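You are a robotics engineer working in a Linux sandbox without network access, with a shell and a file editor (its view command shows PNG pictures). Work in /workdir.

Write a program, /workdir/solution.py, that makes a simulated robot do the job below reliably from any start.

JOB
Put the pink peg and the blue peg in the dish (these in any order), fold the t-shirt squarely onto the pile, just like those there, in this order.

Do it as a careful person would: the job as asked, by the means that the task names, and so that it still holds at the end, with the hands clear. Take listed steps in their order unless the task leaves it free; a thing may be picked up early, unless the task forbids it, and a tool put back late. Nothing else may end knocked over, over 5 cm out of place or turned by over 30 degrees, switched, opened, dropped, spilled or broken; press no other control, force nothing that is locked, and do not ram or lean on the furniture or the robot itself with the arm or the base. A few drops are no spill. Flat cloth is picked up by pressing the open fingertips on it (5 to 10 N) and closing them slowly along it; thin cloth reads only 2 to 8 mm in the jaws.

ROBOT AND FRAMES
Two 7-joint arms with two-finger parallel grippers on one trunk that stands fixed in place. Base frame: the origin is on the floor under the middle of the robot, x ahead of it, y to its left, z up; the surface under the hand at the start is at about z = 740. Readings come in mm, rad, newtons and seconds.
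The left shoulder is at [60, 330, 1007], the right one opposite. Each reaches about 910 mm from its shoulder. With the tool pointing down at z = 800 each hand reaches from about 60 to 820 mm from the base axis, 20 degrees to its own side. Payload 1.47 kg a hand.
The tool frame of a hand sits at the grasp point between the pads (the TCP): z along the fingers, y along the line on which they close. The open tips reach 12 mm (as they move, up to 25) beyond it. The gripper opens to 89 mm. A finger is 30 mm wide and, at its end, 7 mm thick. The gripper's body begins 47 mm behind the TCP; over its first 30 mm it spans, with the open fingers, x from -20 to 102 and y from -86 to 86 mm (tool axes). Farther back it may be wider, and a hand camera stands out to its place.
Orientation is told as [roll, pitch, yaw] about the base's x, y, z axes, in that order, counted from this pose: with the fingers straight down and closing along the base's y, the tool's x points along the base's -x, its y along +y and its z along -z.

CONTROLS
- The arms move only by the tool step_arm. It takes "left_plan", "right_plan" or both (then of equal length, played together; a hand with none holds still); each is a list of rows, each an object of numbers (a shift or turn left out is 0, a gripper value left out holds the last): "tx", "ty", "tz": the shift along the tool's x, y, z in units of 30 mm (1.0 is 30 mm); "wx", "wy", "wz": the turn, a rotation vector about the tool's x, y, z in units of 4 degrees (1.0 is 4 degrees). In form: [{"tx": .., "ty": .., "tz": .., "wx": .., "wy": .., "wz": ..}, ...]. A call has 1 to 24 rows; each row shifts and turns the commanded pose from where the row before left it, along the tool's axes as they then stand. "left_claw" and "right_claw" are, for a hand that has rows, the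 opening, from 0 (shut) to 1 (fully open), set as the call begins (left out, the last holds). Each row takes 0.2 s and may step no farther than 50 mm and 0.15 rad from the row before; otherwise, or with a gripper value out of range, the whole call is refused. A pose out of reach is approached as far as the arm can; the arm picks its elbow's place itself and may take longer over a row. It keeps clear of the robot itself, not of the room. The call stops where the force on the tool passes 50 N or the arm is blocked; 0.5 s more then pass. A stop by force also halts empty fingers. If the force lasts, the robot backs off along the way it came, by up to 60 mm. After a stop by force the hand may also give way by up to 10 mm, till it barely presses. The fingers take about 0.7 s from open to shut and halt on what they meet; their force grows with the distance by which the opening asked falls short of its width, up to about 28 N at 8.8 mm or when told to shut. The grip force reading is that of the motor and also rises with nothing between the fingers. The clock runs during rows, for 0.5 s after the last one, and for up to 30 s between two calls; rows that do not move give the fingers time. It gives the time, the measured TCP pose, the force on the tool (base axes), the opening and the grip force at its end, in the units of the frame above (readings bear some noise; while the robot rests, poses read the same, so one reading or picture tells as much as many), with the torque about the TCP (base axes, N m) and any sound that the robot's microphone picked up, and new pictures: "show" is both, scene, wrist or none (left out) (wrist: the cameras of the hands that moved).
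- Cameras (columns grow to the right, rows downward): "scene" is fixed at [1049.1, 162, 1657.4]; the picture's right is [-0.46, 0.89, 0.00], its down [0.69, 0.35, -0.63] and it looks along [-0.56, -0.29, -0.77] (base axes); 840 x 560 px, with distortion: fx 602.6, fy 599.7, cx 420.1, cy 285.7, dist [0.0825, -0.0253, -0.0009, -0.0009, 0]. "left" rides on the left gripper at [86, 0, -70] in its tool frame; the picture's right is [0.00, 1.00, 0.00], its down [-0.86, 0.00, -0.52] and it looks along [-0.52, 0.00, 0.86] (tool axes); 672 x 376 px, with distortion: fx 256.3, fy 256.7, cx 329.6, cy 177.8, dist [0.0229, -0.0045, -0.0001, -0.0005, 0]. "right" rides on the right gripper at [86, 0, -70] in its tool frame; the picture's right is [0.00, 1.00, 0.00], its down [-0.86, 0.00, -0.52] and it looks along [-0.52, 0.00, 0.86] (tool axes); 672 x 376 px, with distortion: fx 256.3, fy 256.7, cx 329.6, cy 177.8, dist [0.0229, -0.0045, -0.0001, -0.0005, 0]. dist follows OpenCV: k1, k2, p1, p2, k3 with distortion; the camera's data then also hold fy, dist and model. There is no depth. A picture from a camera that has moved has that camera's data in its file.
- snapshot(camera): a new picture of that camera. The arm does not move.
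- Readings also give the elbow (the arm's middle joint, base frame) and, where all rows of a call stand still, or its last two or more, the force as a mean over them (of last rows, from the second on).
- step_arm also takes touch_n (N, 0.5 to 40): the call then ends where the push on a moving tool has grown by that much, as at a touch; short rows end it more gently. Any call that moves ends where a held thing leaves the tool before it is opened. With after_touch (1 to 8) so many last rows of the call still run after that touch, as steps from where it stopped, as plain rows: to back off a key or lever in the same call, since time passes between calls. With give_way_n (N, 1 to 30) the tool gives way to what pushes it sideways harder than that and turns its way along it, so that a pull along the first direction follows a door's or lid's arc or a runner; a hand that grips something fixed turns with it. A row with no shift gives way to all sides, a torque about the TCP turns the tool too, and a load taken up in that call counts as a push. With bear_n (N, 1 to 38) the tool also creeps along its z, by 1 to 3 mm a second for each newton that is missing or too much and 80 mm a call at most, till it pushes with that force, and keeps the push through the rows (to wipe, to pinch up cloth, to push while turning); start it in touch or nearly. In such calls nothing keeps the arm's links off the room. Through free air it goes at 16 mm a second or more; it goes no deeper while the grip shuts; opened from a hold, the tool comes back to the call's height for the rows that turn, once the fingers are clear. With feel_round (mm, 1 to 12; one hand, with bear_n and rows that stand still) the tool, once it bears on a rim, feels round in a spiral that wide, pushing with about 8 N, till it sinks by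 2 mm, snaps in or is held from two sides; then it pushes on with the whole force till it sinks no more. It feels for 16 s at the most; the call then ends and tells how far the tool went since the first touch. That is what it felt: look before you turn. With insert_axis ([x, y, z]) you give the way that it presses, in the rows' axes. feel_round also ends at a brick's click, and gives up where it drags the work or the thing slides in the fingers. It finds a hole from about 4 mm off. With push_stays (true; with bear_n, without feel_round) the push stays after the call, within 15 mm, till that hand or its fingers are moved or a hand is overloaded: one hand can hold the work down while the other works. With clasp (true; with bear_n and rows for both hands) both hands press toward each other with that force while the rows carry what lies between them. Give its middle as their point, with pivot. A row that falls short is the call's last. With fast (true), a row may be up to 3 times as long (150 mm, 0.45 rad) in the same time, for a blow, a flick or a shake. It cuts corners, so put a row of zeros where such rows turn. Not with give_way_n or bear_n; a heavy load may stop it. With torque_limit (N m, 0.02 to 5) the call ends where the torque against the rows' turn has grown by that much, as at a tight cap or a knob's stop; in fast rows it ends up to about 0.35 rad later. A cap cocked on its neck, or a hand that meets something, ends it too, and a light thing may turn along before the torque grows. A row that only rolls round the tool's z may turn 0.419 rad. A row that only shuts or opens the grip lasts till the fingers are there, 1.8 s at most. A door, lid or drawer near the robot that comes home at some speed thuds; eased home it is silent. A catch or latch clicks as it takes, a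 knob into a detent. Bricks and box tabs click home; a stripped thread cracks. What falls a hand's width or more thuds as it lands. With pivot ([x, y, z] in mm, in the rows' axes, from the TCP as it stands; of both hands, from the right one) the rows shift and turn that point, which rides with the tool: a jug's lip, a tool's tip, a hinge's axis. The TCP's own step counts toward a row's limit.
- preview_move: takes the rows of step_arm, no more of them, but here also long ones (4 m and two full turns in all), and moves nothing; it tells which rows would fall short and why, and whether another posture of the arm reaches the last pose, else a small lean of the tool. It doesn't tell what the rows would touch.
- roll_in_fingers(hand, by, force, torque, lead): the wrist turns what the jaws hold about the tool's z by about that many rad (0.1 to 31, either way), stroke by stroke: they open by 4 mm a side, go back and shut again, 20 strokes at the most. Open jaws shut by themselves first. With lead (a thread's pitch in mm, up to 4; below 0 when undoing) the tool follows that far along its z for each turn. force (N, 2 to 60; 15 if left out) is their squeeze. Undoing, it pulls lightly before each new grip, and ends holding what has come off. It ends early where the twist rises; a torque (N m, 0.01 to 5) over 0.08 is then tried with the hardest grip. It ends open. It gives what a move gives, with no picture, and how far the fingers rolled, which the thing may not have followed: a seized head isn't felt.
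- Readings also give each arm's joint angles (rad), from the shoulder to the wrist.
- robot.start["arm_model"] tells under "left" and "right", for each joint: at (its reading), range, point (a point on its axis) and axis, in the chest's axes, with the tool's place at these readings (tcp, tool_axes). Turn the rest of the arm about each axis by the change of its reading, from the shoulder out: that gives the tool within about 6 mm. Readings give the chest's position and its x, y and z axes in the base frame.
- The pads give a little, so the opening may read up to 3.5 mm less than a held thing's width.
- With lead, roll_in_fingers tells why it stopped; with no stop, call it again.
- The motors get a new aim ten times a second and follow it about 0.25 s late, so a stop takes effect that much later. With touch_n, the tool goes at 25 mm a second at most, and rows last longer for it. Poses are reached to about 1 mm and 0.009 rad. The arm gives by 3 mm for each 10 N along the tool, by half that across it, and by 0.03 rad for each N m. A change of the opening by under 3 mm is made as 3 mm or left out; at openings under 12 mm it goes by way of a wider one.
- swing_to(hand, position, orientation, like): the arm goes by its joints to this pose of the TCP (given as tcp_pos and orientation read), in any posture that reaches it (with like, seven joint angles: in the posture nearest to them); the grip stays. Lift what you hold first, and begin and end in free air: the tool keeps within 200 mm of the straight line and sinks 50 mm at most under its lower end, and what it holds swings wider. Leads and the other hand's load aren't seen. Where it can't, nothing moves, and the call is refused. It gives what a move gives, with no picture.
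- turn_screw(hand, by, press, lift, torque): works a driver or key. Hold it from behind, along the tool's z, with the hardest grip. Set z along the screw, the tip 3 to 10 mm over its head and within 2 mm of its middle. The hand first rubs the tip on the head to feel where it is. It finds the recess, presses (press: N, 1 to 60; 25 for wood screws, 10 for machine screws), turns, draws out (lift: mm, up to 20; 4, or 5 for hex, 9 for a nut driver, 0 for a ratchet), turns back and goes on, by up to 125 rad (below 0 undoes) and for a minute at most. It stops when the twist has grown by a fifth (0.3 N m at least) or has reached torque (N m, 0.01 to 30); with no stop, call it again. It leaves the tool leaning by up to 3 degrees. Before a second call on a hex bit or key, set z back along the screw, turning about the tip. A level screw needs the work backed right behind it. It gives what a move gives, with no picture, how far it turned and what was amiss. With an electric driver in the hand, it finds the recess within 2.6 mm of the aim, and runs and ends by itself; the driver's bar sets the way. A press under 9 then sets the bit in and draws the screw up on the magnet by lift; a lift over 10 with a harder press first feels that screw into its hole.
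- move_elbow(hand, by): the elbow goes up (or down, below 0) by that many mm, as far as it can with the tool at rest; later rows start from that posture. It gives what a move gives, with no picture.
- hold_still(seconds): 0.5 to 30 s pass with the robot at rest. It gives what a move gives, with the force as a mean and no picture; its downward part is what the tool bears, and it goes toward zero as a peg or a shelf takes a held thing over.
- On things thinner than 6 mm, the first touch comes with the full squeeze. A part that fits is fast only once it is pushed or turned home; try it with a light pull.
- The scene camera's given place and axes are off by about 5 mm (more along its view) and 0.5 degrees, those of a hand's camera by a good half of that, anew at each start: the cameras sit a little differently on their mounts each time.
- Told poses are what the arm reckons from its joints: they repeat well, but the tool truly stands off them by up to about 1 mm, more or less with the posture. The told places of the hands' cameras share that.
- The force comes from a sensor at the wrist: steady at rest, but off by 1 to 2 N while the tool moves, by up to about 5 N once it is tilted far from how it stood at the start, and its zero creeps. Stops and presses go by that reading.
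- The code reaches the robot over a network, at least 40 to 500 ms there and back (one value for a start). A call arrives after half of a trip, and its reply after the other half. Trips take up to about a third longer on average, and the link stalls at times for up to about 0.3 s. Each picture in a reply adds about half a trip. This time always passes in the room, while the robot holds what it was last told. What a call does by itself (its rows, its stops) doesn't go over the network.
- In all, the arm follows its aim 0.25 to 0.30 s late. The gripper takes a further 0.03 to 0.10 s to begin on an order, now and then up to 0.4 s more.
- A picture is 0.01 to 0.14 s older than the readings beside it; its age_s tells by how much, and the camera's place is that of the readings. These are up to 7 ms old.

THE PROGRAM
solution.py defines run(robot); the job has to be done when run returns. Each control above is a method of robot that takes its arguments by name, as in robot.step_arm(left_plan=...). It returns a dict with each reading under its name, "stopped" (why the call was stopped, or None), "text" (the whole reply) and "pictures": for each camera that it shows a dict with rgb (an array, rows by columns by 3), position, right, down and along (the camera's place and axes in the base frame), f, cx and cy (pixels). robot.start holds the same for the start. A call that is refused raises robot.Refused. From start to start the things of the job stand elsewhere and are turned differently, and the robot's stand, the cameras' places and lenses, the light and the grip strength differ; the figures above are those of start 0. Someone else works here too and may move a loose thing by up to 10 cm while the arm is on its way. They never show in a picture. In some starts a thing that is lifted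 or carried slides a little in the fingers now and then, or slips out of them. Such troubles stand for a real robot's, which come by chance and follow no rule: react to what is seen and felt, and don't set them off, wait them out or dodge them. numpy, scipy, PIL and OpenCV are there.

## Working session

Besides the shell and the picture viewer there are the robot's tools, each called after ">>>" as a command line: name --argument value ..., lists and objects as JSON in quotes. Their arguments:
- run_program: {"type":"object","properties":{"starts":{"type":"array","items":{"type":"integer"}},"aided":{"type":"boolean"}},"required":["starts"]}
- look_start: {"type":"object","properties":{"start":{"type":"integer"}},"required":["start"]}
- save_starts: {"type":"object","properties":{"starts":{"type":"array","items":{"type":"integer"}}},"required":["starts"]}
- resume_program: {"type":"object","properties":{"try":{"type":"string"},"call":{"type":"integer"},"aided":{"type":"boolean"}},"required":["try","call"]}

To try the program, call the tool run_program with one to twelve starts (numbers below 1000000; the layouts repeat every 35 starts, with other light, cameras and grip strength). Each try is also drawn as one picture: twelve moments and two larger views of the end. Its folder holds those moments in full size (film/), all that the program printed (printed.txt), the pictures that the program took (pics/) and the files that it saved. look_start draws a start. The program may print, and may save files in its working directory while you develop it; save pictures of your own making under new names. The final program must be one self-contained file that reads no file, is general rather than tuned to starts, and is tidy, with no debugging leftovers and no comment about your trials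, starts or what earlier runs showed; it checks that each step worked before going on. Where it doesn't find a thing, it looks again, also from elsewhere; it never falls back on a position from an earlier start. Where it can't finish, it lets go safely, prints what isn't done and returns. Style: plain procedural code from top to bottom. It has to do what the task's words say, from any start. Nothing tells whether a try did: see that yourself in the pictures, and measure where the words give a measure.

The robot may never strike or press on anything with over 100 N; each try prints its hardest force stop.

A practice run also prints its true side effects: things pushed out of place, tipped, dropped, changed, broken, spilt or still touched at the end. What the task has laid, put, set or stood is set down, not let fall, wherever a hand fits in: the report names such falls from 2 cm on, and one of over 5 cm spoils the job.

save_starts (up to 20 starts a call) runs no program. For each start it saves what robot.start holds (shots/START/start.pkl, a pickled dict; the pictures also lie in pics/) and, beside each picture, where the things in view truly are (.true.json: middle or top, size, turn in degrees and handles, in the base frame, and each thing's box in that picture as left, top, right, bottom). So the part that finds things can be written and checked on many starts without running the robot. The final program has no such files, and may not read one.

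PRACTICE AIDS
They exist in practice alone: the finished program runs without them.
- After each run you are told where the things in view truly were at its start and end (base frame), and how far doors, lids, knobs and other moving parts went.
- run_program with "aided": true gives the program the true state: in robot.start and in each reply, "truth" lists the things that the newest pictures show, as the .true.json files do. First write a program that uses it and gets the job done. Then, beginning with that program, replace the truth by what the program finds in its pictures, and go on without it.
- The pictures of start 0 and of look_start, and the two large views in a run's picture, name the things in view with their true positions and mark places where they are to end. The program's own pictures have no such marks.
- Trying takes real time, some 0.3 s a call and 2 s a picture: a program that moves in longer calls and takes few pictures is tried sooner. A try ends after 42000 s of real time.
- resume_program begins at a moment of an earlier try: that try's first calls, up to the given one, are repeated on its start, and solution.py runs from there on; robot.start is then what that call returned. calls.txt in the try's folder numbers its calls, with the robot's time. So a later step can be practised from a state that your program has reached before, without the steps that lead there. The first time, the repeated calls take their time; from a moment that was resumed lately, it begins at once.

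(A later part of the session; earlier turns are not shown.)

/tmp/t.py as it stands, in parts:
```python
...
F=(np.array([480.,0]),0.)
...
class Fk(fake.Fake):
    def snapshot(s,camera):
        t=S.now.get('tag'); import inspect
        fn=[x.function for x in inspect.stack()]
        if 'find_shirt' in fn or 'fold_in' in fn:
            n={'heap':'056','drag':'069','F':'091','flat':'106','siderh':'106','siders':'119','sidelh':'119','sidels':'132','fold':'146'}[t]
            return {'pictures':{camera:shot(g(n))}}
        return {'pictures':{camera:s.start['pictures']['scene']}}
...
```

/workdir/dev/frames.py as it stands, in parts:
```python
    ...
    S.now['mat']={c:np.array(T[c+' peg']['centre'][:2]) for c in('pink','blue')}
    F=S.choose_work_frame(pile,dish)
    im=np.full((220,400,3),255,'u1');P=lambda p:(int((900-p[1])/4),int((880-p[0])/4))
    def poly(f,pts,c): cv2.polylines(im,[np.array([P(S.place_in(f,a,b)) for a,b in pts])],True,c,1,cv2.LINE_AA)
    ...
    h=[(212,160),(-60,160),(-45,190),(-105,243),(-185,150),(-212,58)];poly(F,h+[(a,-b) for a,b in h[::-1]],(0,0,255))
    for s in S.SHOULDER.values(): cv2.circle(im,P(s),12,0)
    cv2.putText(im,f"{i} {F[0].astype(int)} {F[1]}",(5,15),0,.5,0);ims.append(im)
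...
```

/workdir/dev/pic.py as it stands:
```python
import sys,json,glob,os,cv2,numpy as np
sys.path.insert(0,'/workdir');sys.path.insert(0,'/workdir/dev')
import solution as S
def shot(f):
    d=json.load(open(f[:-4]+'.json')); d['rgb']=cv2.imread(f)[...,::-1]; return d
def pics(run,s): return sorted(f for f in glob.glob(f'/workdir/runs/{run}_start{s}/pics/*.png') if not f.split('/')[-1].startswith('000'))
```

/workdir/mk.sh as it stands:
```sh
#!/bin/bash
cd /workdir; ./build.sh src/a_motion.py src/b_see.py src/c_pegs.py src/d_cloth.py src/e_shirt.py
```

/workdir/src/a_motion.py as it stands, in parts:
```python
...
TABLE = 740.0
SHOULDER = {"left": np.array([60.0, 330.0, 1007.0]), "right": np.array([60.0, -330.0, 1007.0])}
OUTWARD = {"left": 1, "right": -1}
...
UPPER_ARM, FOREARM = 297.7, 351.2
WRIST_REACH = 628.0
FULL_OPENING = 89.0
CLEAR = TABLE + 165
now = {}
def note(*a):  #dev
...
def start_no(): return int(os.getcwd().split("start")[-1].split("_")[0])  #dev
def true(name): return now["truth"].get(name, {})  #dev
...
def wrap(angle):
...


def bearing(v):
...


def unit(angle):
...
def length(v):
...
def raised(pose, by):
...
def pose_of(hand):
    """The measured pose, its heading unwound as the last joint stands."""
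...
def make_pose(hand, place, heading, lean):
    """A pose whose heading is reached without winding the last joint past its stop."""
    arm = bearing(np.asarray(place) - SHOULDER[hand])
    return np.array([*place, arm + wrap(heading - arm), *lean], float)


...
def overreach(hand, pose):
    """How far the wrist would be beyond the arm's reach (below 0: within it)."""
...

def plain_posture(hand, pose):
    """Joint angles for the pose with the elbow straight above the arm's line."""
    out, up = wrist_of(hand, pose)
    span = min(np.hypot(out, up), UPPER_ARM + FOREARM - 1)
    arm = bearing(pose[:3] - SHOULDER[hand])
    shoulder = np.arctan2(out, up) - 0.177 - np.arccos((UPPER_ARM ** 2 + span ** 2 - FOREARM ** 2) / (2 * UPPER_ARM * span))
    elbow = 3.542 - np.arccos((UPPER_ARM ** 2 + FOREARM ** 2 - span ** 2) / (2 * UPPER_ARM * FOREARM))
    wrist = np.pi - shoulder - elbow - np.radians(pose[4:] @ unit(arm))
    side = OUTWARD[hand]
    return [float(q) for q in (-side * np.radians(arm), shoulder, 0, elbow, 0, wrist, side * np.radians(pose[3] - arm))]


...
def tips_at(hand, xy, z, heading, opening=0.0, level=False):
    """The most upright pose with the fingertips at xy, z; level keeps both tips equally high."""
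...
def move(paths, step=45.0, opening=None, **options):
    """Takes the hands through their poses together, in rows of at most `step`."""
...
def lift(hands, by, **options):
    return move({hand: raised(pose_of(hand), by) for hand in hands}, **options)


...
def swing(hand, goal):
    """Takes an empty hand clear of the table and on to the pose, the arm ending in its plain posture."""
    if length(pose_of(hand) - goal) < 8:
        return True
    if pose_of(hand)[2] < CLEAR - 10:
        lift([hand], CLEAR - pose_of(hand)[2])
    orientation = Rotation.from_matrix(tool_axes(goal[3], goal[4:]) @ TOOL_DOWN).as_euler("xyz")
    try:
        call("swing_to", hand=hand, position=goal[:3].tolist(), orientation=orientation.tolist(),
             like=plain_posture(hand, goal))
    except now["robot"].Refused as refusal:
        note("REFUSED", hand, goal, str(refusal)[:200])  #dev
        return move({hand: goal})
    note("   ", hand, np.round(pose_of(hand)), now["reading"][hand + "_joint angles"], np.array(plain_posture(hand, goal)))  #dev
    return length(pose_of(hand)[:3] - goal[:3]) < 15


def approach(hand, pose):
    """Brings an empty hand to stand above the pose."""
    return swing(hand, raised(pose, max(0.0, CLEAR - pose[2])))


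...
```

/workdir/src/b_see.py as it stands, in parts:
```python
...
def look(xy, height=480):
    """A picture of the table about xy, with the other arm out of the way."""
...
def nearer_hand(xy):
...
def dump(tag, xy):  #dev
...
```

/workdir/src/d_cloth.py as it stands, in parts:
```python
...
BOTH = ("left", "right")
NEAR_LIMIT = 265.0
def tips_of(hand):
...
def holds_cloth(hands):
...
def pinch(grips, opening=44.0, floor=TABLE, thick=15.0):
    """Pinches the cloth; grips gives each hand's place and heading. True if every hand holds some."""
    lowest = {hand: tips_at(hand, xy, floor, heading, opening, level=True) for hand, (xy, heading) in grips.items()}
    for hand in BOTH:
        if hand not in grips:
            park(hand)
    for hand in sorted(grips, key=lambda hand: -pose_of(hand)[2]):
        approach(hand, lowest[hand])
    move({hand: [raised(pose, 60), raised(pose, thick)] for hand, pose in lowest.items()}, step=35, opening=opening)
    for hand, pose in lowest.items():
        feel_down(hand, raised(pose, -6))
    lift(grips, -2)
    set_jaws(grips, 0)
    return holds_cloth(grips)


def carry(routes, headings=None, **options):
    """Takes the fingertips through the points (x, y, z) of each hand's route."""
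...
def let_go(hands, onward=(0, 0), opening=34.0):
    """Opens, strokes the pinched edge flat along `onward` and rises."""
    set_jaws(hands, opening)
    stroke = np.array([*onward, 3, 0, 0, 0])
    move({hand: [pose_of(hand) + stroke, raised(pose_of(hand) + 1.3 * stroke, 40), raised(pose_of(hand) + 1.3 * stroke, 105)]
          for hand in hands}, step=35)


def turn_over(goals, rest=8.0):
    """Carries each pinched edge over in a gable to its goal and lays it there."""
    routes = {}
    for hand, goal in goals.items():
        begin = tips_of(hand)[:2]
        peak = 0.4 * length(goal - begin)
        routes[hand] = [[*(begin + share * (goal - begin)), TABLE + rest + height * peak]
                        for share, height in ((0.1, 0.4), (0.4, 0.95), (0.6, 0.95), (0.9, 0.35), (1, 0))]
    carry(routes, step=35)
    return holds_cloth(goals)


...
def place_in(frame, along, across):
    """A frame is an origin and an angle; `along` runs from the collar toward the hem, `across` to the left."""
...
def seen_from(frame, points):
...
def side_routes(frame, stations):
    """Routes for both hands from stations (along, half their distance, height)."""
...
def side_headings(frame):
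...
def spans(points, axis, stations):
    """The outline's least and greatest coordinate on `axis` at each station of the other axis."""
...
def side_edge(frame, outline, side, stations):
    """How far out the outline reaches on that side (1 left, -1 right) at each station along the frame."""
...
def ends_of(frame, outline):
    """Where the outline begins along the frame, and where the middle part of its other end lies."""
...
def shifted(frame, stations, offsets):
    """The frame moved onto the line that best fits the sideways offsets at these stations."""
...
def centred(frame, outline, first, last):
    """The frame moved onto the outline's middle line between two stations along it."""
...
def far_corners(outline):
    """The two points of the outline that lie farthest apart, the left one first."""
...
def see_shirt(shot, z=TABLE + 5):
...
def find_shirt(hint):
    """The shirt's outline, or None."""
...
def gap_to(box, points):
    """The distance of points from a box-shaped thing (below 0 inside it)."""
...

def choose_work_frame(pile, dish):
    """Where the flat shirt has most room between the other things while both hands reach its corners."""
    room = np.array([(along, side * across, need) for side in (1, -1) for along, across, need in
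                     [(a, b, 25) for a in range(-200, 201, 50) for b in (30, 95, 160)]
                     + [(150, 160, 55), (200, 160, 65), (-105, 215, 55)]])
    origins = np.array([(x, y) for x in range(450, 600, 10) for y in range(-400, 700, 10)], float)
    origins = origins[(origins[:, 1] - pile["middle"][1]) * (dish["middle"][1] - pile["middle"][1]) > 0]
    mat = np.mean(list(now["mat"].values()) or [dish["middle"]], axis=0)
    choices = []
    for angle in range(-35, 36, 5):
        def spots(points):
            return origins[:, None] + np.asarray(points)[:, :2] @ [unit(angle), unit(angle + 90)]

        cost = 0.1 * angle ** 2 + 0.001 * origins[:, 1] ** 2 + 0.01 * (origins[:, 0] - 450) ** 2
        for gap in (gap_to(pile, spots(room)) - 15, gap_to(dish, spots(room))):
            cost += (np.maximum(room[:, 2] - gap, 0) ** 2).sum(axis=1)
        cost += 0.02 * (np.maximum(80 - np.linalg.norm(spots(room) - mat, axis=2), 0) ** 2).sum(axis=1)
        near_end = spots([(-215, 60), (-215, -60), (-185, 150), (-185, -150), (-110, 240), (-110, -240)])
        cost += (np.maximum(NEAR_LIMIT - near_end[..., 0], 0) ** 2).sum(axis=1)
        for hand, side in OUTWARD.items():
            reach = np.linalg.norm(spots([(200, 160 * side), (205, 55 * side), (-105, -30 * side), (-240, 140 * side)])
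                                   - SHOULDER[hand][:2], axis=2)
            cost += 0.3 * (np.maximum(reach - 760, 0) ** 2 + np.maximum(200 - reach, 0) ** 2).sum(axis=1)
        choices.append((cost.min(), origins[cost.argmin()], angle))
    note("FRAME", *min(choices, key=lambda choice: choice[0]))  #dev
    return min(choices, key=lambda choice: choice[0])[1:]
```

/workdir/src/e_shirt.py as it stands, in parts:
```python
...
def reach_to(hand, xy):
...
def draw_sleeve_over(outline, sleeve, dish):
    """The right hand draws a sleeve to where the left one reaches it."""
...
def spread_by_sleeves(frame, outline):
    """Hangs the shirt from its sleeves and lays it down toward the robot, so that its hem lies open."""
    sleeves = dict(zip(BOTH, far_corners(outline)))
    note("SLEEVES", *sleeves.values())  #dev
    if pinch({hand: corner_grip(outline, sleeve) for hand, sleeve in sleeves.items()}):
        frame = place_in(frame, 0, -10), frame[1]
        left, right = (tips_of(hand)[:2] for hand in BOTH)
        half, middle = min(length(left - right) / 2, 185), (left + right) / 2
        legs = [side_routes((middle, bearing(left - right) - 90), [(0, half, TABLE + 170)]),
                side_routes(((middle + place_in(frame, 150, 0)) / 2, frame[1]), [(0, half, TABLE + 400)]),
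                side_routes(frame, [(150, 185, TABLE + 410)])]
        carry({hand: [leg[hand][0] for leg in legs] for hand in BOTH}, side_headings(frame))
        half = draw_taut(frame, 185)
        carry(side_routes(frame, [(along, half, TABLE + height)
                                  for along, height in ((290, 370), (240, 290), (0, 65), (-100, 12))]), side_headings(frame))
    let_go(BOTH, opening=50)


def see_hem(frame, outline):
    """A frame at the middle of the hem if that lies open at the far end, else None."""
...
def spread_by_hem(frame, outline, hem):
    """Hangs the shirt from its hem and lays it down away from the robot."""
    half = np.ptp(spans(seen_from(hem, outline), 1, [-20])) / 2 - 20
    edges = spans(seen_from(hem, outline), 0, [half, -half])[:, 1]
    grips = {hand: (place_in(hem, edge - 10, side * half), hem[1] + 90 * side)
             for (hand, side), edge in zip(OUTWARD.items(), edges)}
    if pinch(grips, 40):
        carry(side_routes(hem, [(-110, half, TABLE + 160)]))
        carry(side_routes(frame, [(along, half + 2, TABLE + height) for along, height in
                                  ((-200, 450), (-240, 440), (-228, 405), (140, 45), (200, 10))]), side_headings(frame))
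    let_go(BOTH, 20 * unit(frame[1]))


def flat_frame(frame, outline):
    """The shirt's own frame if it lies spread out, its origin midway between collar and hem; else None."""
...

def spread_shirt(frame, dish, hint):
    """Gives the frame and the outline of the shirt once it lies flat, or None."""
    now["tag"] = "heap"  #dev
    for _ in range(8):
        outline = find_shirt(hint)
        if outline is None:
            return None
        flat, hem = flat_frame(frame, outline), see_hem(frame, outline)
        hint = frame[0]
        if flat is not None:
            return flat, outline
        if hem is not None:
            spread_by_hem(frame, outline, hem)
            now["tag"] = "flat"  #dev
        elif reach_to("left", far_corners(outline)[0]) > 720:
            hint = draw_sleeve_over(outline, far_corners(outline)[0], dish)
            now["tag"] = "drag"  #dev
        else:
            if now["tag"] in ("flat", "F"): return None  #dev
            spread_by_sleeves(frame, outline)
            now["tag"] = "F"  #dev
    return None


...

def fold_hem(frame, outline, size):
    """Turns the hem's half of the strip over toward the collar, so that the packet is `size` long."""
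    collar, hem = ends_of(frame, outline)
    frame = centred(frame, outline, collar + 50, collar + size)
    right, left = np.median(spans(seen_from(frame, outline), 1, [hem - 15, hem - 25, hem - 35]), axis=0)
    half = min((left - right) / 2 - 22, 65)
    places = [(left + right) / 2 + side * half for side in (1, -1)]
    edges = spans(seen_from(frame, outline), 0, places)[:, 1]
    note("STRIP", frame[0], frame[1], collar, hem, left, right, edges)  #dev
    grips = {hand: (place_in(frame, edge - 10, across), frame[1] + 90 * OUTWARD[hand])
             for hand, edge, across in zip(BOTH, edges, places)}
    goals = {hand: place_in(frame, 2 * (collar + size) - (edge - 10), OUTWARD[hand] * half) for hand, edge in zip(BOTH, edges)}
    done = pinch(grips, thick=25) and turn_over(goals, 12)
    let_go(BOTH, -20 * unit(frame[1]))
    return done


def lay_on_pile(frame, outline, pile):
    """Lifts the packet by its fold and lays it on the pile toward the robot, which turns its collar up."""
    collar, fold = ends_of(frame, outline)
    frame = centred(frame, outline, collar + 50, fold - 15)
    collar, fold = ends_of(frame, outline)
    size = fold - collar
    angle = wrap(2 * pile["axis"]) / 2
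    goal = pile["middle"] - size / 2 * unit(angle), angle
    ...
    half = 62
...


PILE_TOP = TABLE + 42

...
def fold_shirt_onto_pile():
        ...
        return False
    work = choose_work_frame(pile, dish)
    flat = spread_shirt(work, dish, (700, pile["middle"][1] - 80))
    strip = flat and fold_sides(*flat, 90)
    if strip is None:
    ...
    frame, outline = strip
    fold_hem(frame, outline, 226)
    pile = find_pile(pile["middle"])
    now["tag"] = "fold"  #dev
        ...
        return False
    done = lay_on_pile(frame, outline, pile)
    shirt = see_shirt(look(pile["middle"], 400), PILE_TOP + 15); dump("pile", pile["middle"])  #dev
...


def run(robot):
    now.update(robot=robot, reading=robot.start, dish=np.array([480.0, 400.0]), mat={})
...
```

View /workdir/viz/a.jpg

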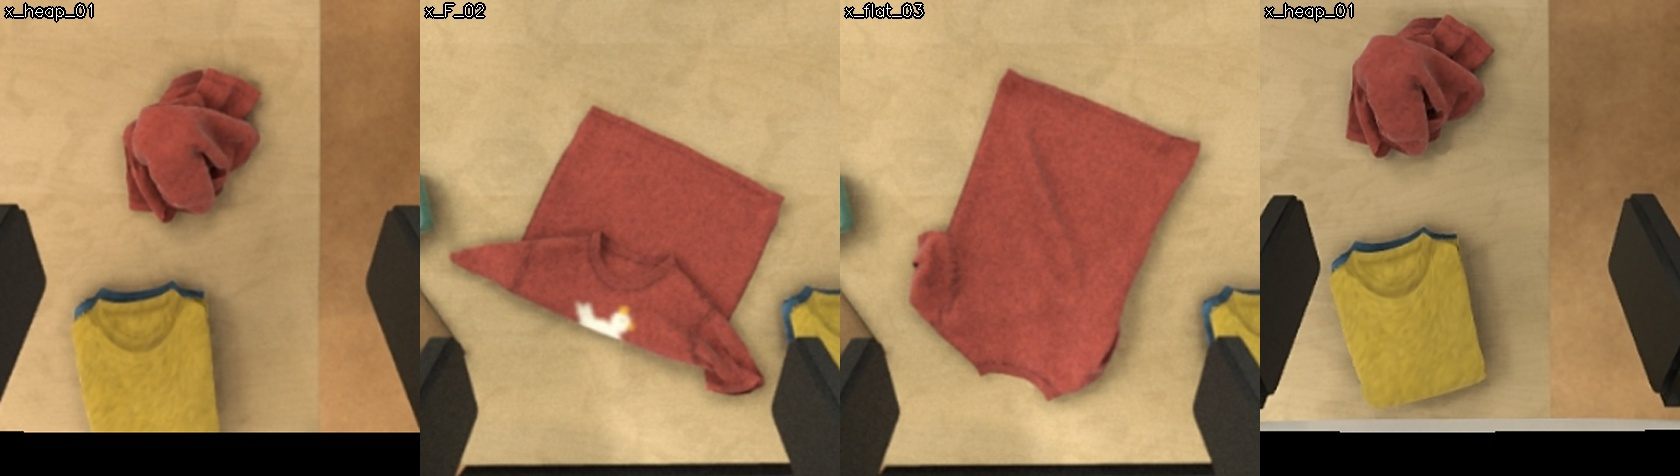

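```bash
cd /workdir; python - <<'E'
def sub(f,*pairs):
    s=open(f).read()
    for a,b in pairs:
        assert a in s,(f,a); s=s.replace(a,b)
    open(f,'w').write(s)
sub('src/a_motion.py',
('WRIST_REACH = 628.0','WRIST_REACH = 624.0'),
('''    """A pose whose heading is reached without winding the last joint past its stop."""
    arm = bearing(np.asarray(place) - SHOULDER[hand])
    return np.array([*place, arm + wrap(heading - arm), *lean], float)
''','''    """A pose with that heading, or the nearest one that doesn't wind the last joint past its stop."""
    arm = bearing(np.asarray(place) - SHOULDER[hand])
    bias = 40 * OUTWARD[hand]
    return np.array([*place, arm + np.clip(wrap(heading - arm - bias) + bias, -170, 170), *lean], float)
'''),
('''def plain_posture(''','''def higher(hand, pose, by):
    """The pose raised, and leaning farther out where the arm would not reach it otherwise."""
    pose = raised(pose, by)
    while overreach(hand, pose) > 5 and length(pose[4:]) < 75:
        pose[4:] += 2 * unit(bearing(pose[:3] - SHOULDER[hand]))
    return pose


def plain_posture('''),
("return move({hand: raised(pose_of(hand), by) for hand in hands}, **options)","return move({hand: higher(hand, pose_of(hand), by) for hand in hands}, **options)"),
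("return swing(hand, raised(pose, max(0.0, CLEAR - pose[2])))","return swing(hand, higher(hand, pose, max(0.0, CLEAR - pose[2])))"),
("if pose_of(hand)[2] < CLEAR - 10:","if pose_of(hand)[2] < CLEAR - 30:"),
('''    note("   ", hand, np.round(pose_of(hand)), now["reading"][hand + "_joint angles"], np.array(plain_posture(hand, goal)))  #dev\n''',''),
)
s=open('src/d_cloth.py').read()
s=s[:s.index('def choose_work_frame')]+'''def choose_frame(pile, dish, room, grips):
    """Where work has most room between the other things while both hands reach it.

    `room` lists points (along, across, clearance) and `grips` points (along, across, reach) of the left half.
    """
    room = np.array([(along, side * across, need) for side in (1, -1) for along, across, need in room])
    origins = np.array([(x, y) for x in range(400, 600, 10) for y in range(-400, 700, 10)], float)
    origins = origins[(origins[:, 1] - pile["middle"][1]) * (dish["middle"][1] - pile["middle"][1]) > 0]
    mat = np.mean(list(now["mat"].values()) or [dish["middle"]], axis=0)
    excess = lambda values: (np.maximum(values, 0) ** 2).sum(axis=1)
    choices = []
    for angle in range(-35, 36, 5):
        axes = np.array([unit(angle), unit(angle + 90)])
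        spots = origins[:, None] + room[:, :2] @ axes
        cost = 0.1 * angle ** 2 + 0.001 * origins[:, 1] ** 2 + 0.01 * (origins[:, 0] - 450) ** 2
        cost += excess(room[:, 2] + 15 - gap_to(pile, spots)) + excess(room[:, 2] - gap_to(dish, spots))
        cost += 0.02 * excess(80 - np.linalg.norm(spots - mat, axis=2)) + excess(NEAR_LIMIT - spots[..., 0])
        for hand, side in OUTWARD.items():
            spots = origins[:, None] + (np.array(grips)[:, :2] * [1, side]) @ axes
            reach = np.linalg.norm(spots - SHOULDER[hand][:2], axis=2)
            cost += 0.3 * (excess(reach - np.array(grips)[:, 2]) + excess(200 - reach))
        choices.append((cost.min(), origins[cost.argmin()], angle))
    note("FRAME", *min(choices, key=lambda choice: choice[0]))  #dev
    return min(choices, key=lambda choice: choice[0])[1:]


def choose_frames(pile, dish):
    """The places for laying the shirt down by its sleeves and by its hem."""
    body = [(along, across, 22) for along in range(-100, 151, 50) for across in (30, 95, 160)]
    hands = [(along, 240, 25) for along in (-135, -95, -55)]
    ends = [(-215, 60, 20), (-185, 150, 20), (-105, 215, 45), (225, 30, 22), (225, 95, 22), (215, 160, 50)]
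    return (choose_frame(pile, dish, body + hands + [(150, 160, 45)], [(150, 140, 725), (290, 230, 790), (-100, 230, 725)]),
            choose_frame(pile, dish, body + ends, [(205, 150, 735), (220, 60, 760), (-240, 140, 760)]))

'''
open('src/d_cloth.py','w').write(s)
sub('src/d_cloth.py',
("[raised(pose, 60), raised(pose, thick)]","[higher(hand, pose, thick + 45), higher(hand, pose, thick)]"),
('''    move({hand: [pose_of(hand) + stroke, raised(pose_of(hand) + 1.3 * stroke, 40), raised(pose_of(hand) + 1.3 * stroke, 105)]
          for hand in hands}, step=35)''','''    move({hand: [higher(hand, pose_of(hand) + share * stroke, by) for share, by in ((1, 0), (1.3, 40), (1.3, 115))]
          for hand in hands}, step=40)'''),
("def turn_over(goals, rest=8.0):","def turn_over(goals, rest, rise=0.4):"),
("peak = 0.4 * length","peak = rise * length"),
)
s=open('src/e_shirt.py').read()
a=s.index('def spread_shirt'); b=s.index('def fold_hem')
s=s[:a]+'''def spread_shirt(pile, dish):
    """Gives the frame and the outline of the shirt once it lies flat, or None."""
    by_sleeves, by_hem = choose_frames(pile, dish)
    frame, hint = by_hem, (700, pile["middle"][1] - 80)
    now["tag"] = "heap"  #dev
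    for _ in range(5):
        outline = find_shirt(hint)
        if outline is None:
            return None
        flat, hem = flat_frame(frame, outline), see_hem(frame, outline)
        if flat is not None:
            return flat, outline
        if hem is not None:
            frame, hint = by_hem, by_hem[0]
            spread_by_hem(frame, outline, hem)
            now["tag"] = "flat"  #dev
        elif reach_to("left", far_corners(outline)[0]) > 720:
            hint = draw_sleeve_over(outline, far_corners(outline)[0], dish)
            now["tag"] = "drag"  #dev
        else:
            frame, hint = by_sleeves, by_sleeves[0]
            spread_by_sleeves(frame, outline)
            now["tag"] = "F"  #dev
    return None


# ---------------------------------------------------------------- folding

def fold_in(frame, side, along, across, to, opening, rest, rise=0.4):
    """Pinches the shirt's side at (along, across) and turns it over onto (along, to)."""
    grip, goal = place_in(frame, along, side * across), place_in(frame, along, side * to)
    hand = min(BOTH, key=lambda hand: max(reach_to(hand, grip), reach_to(hand, goal) - 70, 690) - side * OUTWARD[hand])
    done = pinch({hand: (grip, frame[1])}, opening, thick=25) and turn_over({hand: goal}, rest, rise)
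    let_go([hand], -side * 12 * unit(frame[1] + 90), 30)
    return done


def sleeve_of(frame, outline, side):
    """Where along the frame the sleeve on that side stands out farthest, and how far."""
    alongs = ends_of(frame, outline)[0] + np.arange(60, 160, 4)
    edge = np.convolve(side_edge(frame, outline, side, alongs), np.ones(7) / 7, "valid")
    return alongs[3 + edge.argmax()], edge.max()


def fold_sides(frame, outline, half):
    """Folds both sides onto the back. Gives the frame and the outline of the strip, or None."""
    stations = np.linspace(-30, 180, 15)
    V = [8, 29, 31, 26, 14, 19, 30, 32, 0, 18, 9, 5].index(start_no() % 35) % 4  #dev
    parts = [("hem", "sleeve"), ("sleeve", "hem"), ("root", "cuff", "hem"), ("root", "hem", "cuff")][V]
    for side in (-1, 1):
        stub = sleeve_of(frame, outline, side)[1]
        for k, part in enumerate(parts):
            now["tag"] = "side" + "rl"[side > 0] + str(k + 4 - len(parts))  #dev
            for inset, opening in ((8, 24), (12, 36)):
                collar, hem = ends_of(frame, outline)
                along, edge = sleeve_of(frame, outline, side)
                if part == "hem":
                    edge = side_edge(frame, outline, side, [hem - 20])[0]
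                    done = edge < half + 6 or fold_in(frame, side, hem - 20, edge - inset, 2 * half - edge + inset, opening, 11)
                elif part == "sleeve":
                    done = fold_in(frame, side, along, edge - inset, 2 * half - stub + inset, opening, 20)
                elif part == "root":
                    done = fold_in(frame, side, collar + 110, 146, 2 * half - 140, opening, 14, 0.55)
                else:
                    done = edge < half + 12 or fold_in(frame, side, along, edge - inset, 2 * half - 212, opening, 16)
                before, outline = outline, find_shirt(frame[0])
                if outline is None:
                    return None
                moved = side_edge(frame, outline, -side, stations) - side_edge(frame, before, -side, stations)
                frame = shifted(frame, stations, -side * moved)
                note("SIDE", side, part, done, along, edge, frame[0], frame[1], *[side_edge(frame, outline, s, np.linspace(-180, 180, 7)).astype(int) for s in (1, -1)], true("red t-shirt").get("top_z"))  #dev
                if done:
                    break
    return frame, outline


'''+s[b:]
a=s.index('def lay_on_pile'); b=s.index('PILE_TOP = ')
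s=s[:a]+'''def pile_frame(pile):
    return pile["middle"], wrap(2 * pile["axis"]) / 2


def lay_on_pile(frame, outline, pile):
    """Lifts the packet by its fold and lays it on the pile toward the robot, which turns its collar up."""
    collar, fold = ends_of(frame, outline)
    frame = centred(frame, outline, collar + 50, fold - 15)
    collar, fold = ends_of(frame, outline)
    size, half = fold - collar, 62
    stations = [(along - size / 2, half, PILE_TOP + height) for along, height in
                ((size + 25, 240), (size + 25, 195), (size - 30, 160), (72, 50), (22, 20))]
    for aside in range(0, 130, 5):
        goal = place_in(pile_frame(pile), 0, aside), pile_frame(pile)[1]
        if all(overreach("left", tips_at("left", point[:2], point[2], goal[1] + 90)) <= 0
               for point in side_routes(goal, stations)["left"]):
            break
    edges = spans(seen_from(frame, outline), 0, [half, -half])[:, 1]
    note("PACKET", frame[0], frame[1], size, np.ptp(spans(seen_from(frame, outline), 1, np.linspace(collar + 40, fold - 15, 5)), axis=1), aside, "PILE", *pile_frame(pile), true("folded yellow t-shirt").get("centre"), true("folded yellow t-shirt").get("yaw"))  #dev
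    done = pinch({hand: (place_in(frame, edge - 12, side * half), frame[1] + 90 * side)
                  for (hand, side), edge in zip(OUTWARD.items(), edges)}, thick=40)
    if done:
        carry(side_routes(frame, [(fold - 60, half, TABLE + 160), (fold - 100, half, PILE_TOP + 260)]), step=35)
        carry(side_routes(goal, stations), side_headings(goal), step=35)
        done = holds_cloth(BOTH)
    let_go(BOTH, -20 * unit(goal[1]), 44)
    return done


def square_up(pile):
    """Draws the packet sideways till it lies over the pile's middle."""
    frame = pile_frame(pile)
    stations = np.linspace(-80, 60, 8)
    for attempt in range(3):
        shirt = see_shirt(look(pile["middle"], 400), PILE_TOP + 10); dump("pile", pile["middle"])  #dev
        if shirt is None:
            return False
        points = seen_from(frame, shirt["outline"])
        sides = spans(points, 1, stations)
        note("END", points.min(axis=0), points.max(axis=0), *sides.T.astype(int), true("red t-shirt").get("top_z"), true("folded yellow t-shirt").get("centre"), true("folded yellow t-shirt").get("yaw"))  #dev
        off = sides.mean()
        if abs(off) < 10 or attempt == 2:
            break
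        side = -int(np.sign(off))
        grip = place_in(frame, 0, side * (side_edge(frame, shirt["outline"], side, [0])[0] - 10))
        hand = nearer_hand(grip)
        if pinch({hand: (grip, frame[1])}, 30, floor=PILE_TOP, thick=45):
            begin = tips_of(hand) + [0, 0, 4]
            carry({hand: [begin, begin + [*(side * (abs(off) - 5) * unit(frame[1] + 90)), 0]]}, step=15)
        let_go([hand], side * 8 * unit(frame[1] + 90), 30)
    return True


'''+s[b:]
open('src/e_shirt.py','w').write(s)
sub('src/e_shirt.py',
('''    work = choose_work_frame(pile, dish)
    flat = spread_shirt(work, dish, (700, pile["middle"][1] - 80))
    strip = flat and fold_sides(*flat, 90)''','''    flat = spread_shirt(pile, dish)
    strip = flat and fold_sides(*flat, 86)'''),
("    fold_hem(frame, outline, 226)\n","    if not fold_hem(frame, outline, 228):\n        return False\n"),
)
s=open('src/e_shirt.py').read()
a=s.index('    done = lay_on_pile('); b=s.index('def run(')
s=s[:a]+'    return lay_on_pile(frame, outline, pile) and square_up(pile)\n\n\n'+s[b:]
open('src/e_shirt.py','w').write(s)
sub('dev/frames.py',("F=S.choose_work_frame(pile,dish)","G,F=S.choose_frames(pile,dish)"),
("    for s in S.SH","    h=[(150,160),(-55,160),(-55,240),(-135,240)];poly(G,h+[(a,-b) for a,b in h[::-1]],(255,100,0))\n    for s in S.SH"),
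('{F[1]}"','{F[1]} {G[1]}"'))
E
./mk.sh; sed -i "s/'siderh':'106','siders':'119','sidelh':'119','sidels':'132'/'sider1':'106','sider2':'106','sider3':'119','sidel1':'119','sidel2':'119','sidel3':'132'/" /tmp/t.py; python /tmp/t.py; tail -3 /tmp/fake_start18/log.txt | cut -c1-200; : > /tmp/log.txt; python dev/frames.py 8 29 31 6 26 25 34 14 19 3 9 18 0 30 32; cat /tmp/log.txt | awk '{printf "%s ", $2}'
```

```text
built
['056_right.png', '069_right.png', '091_right.png', '106_right.png', '119_right.png', '132_right.png', '133_right.png', '146_right.png', '148_right.png', '163_right.png']
LOOK pile 10 [[646, -408, 741], [718, -398, 741], [777, -499, 741], [668, -326, 741]] [809, -422, 745] 0.2 851.0
END [227.4, -173.8] [407.2, 58.4] [0, 0, 0, 0, 0, 0, 0, 0] [0, 0, 0, 0, 0, 0, 0, 0] 851.0 [402.0, -398.0, 771.0] -76.0
#142 swin t=121.2 real=0  
143.8 293.7 166.9 571.8 438.9 331.7 70.1 153.5 99.1 100.1 106.6 104.6 37.1 54.9 32.4 66.6 30.8 58.4 15.7 19.0 41.1 123.8 3.4 16.9 15.3 12.6 39.2 42.1 92.7 112.3 
```

View /workdir/viz/a.jpg

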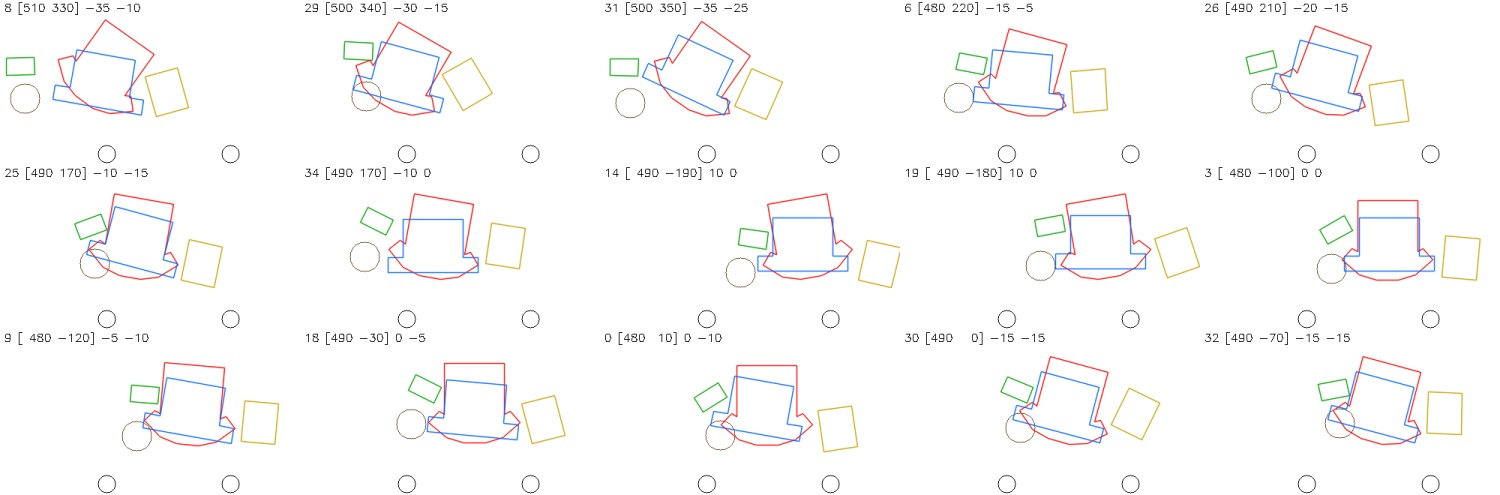

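```bash
cd /workdir; cat > dev/ed.py <<'E'
def sub(f,*pairs):
    f='/workdir/src/'+f; s=open(f).read()
    for a,b in pairs:
        assert s.count(a)>=1,(f,a); s=s.replace(a,b)
    open(f,'w').write(s)
def between(f,a,b,new):
    f='/workdir/src/'+f; s=open(f).read(); i=s.index(a); j=s.index(b,i+1) if b else len(s)
    open(f,'w').write(s[:i]+new+s[j:])
E
PYTHONPATH=dev python - <<'E'
from ed import *
sub('d_cloth.py',("range(-35, 36, 5)","range(-25, 26, 5)"))
sub('e_shirt.py',("(0, 65), (-100, 12)","(-25, 80), (-100, 12)"),
('''    grips = {hand: (place_in(hem, edge - 10, side * half), hem[1] + 90 * side)
             for (hand, side), edge in zip(OUTWARD.items(), edges)}
''','''    grips, headings = {}, side_headings(frame)
    for (hand, side), edge in zip(OUTWARD.items(), edges):
        nearest = place_in(frame, -240, side * half) - SHOULDER[hand][:2]
        if side * (headings[hand] - bearing(nearest)) > 175:
            headings[hand] -= 180 * side
        grips[hand] = place_in(hem, edge - 10, side * half), headings[hand] + hem[1] - frame[1]
'''),
("(140, 45), (200, 10))]), side_headings(frame))","(140, 45), (200, 10))]), headings)"))
E
./mk.sh; python /tmp/t.py;  : > /tmp/log.txt; python dev/frames.py 8 29 31; cat /tmp/log.txt
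```

```text
built
['056_right.png', '069_right.png', '091_right.png', '106_right.png', '119_right.png', '132_right.png', '133_right.png', '146_right.png', '148_right.png', '163_right.png']
FRAME 143.8 [440.0, 360.0] -10
FRAME 536.7 [490.0, 320.0] -25
FRAME 166.9 [470.0, 350.0] -15
FRAME 773.3 [490.0, 340.0] -25
FRAME 438.9 [490.0, 400.0] -25
FRAME 1548.0 [480.0, 370.0] -25
```

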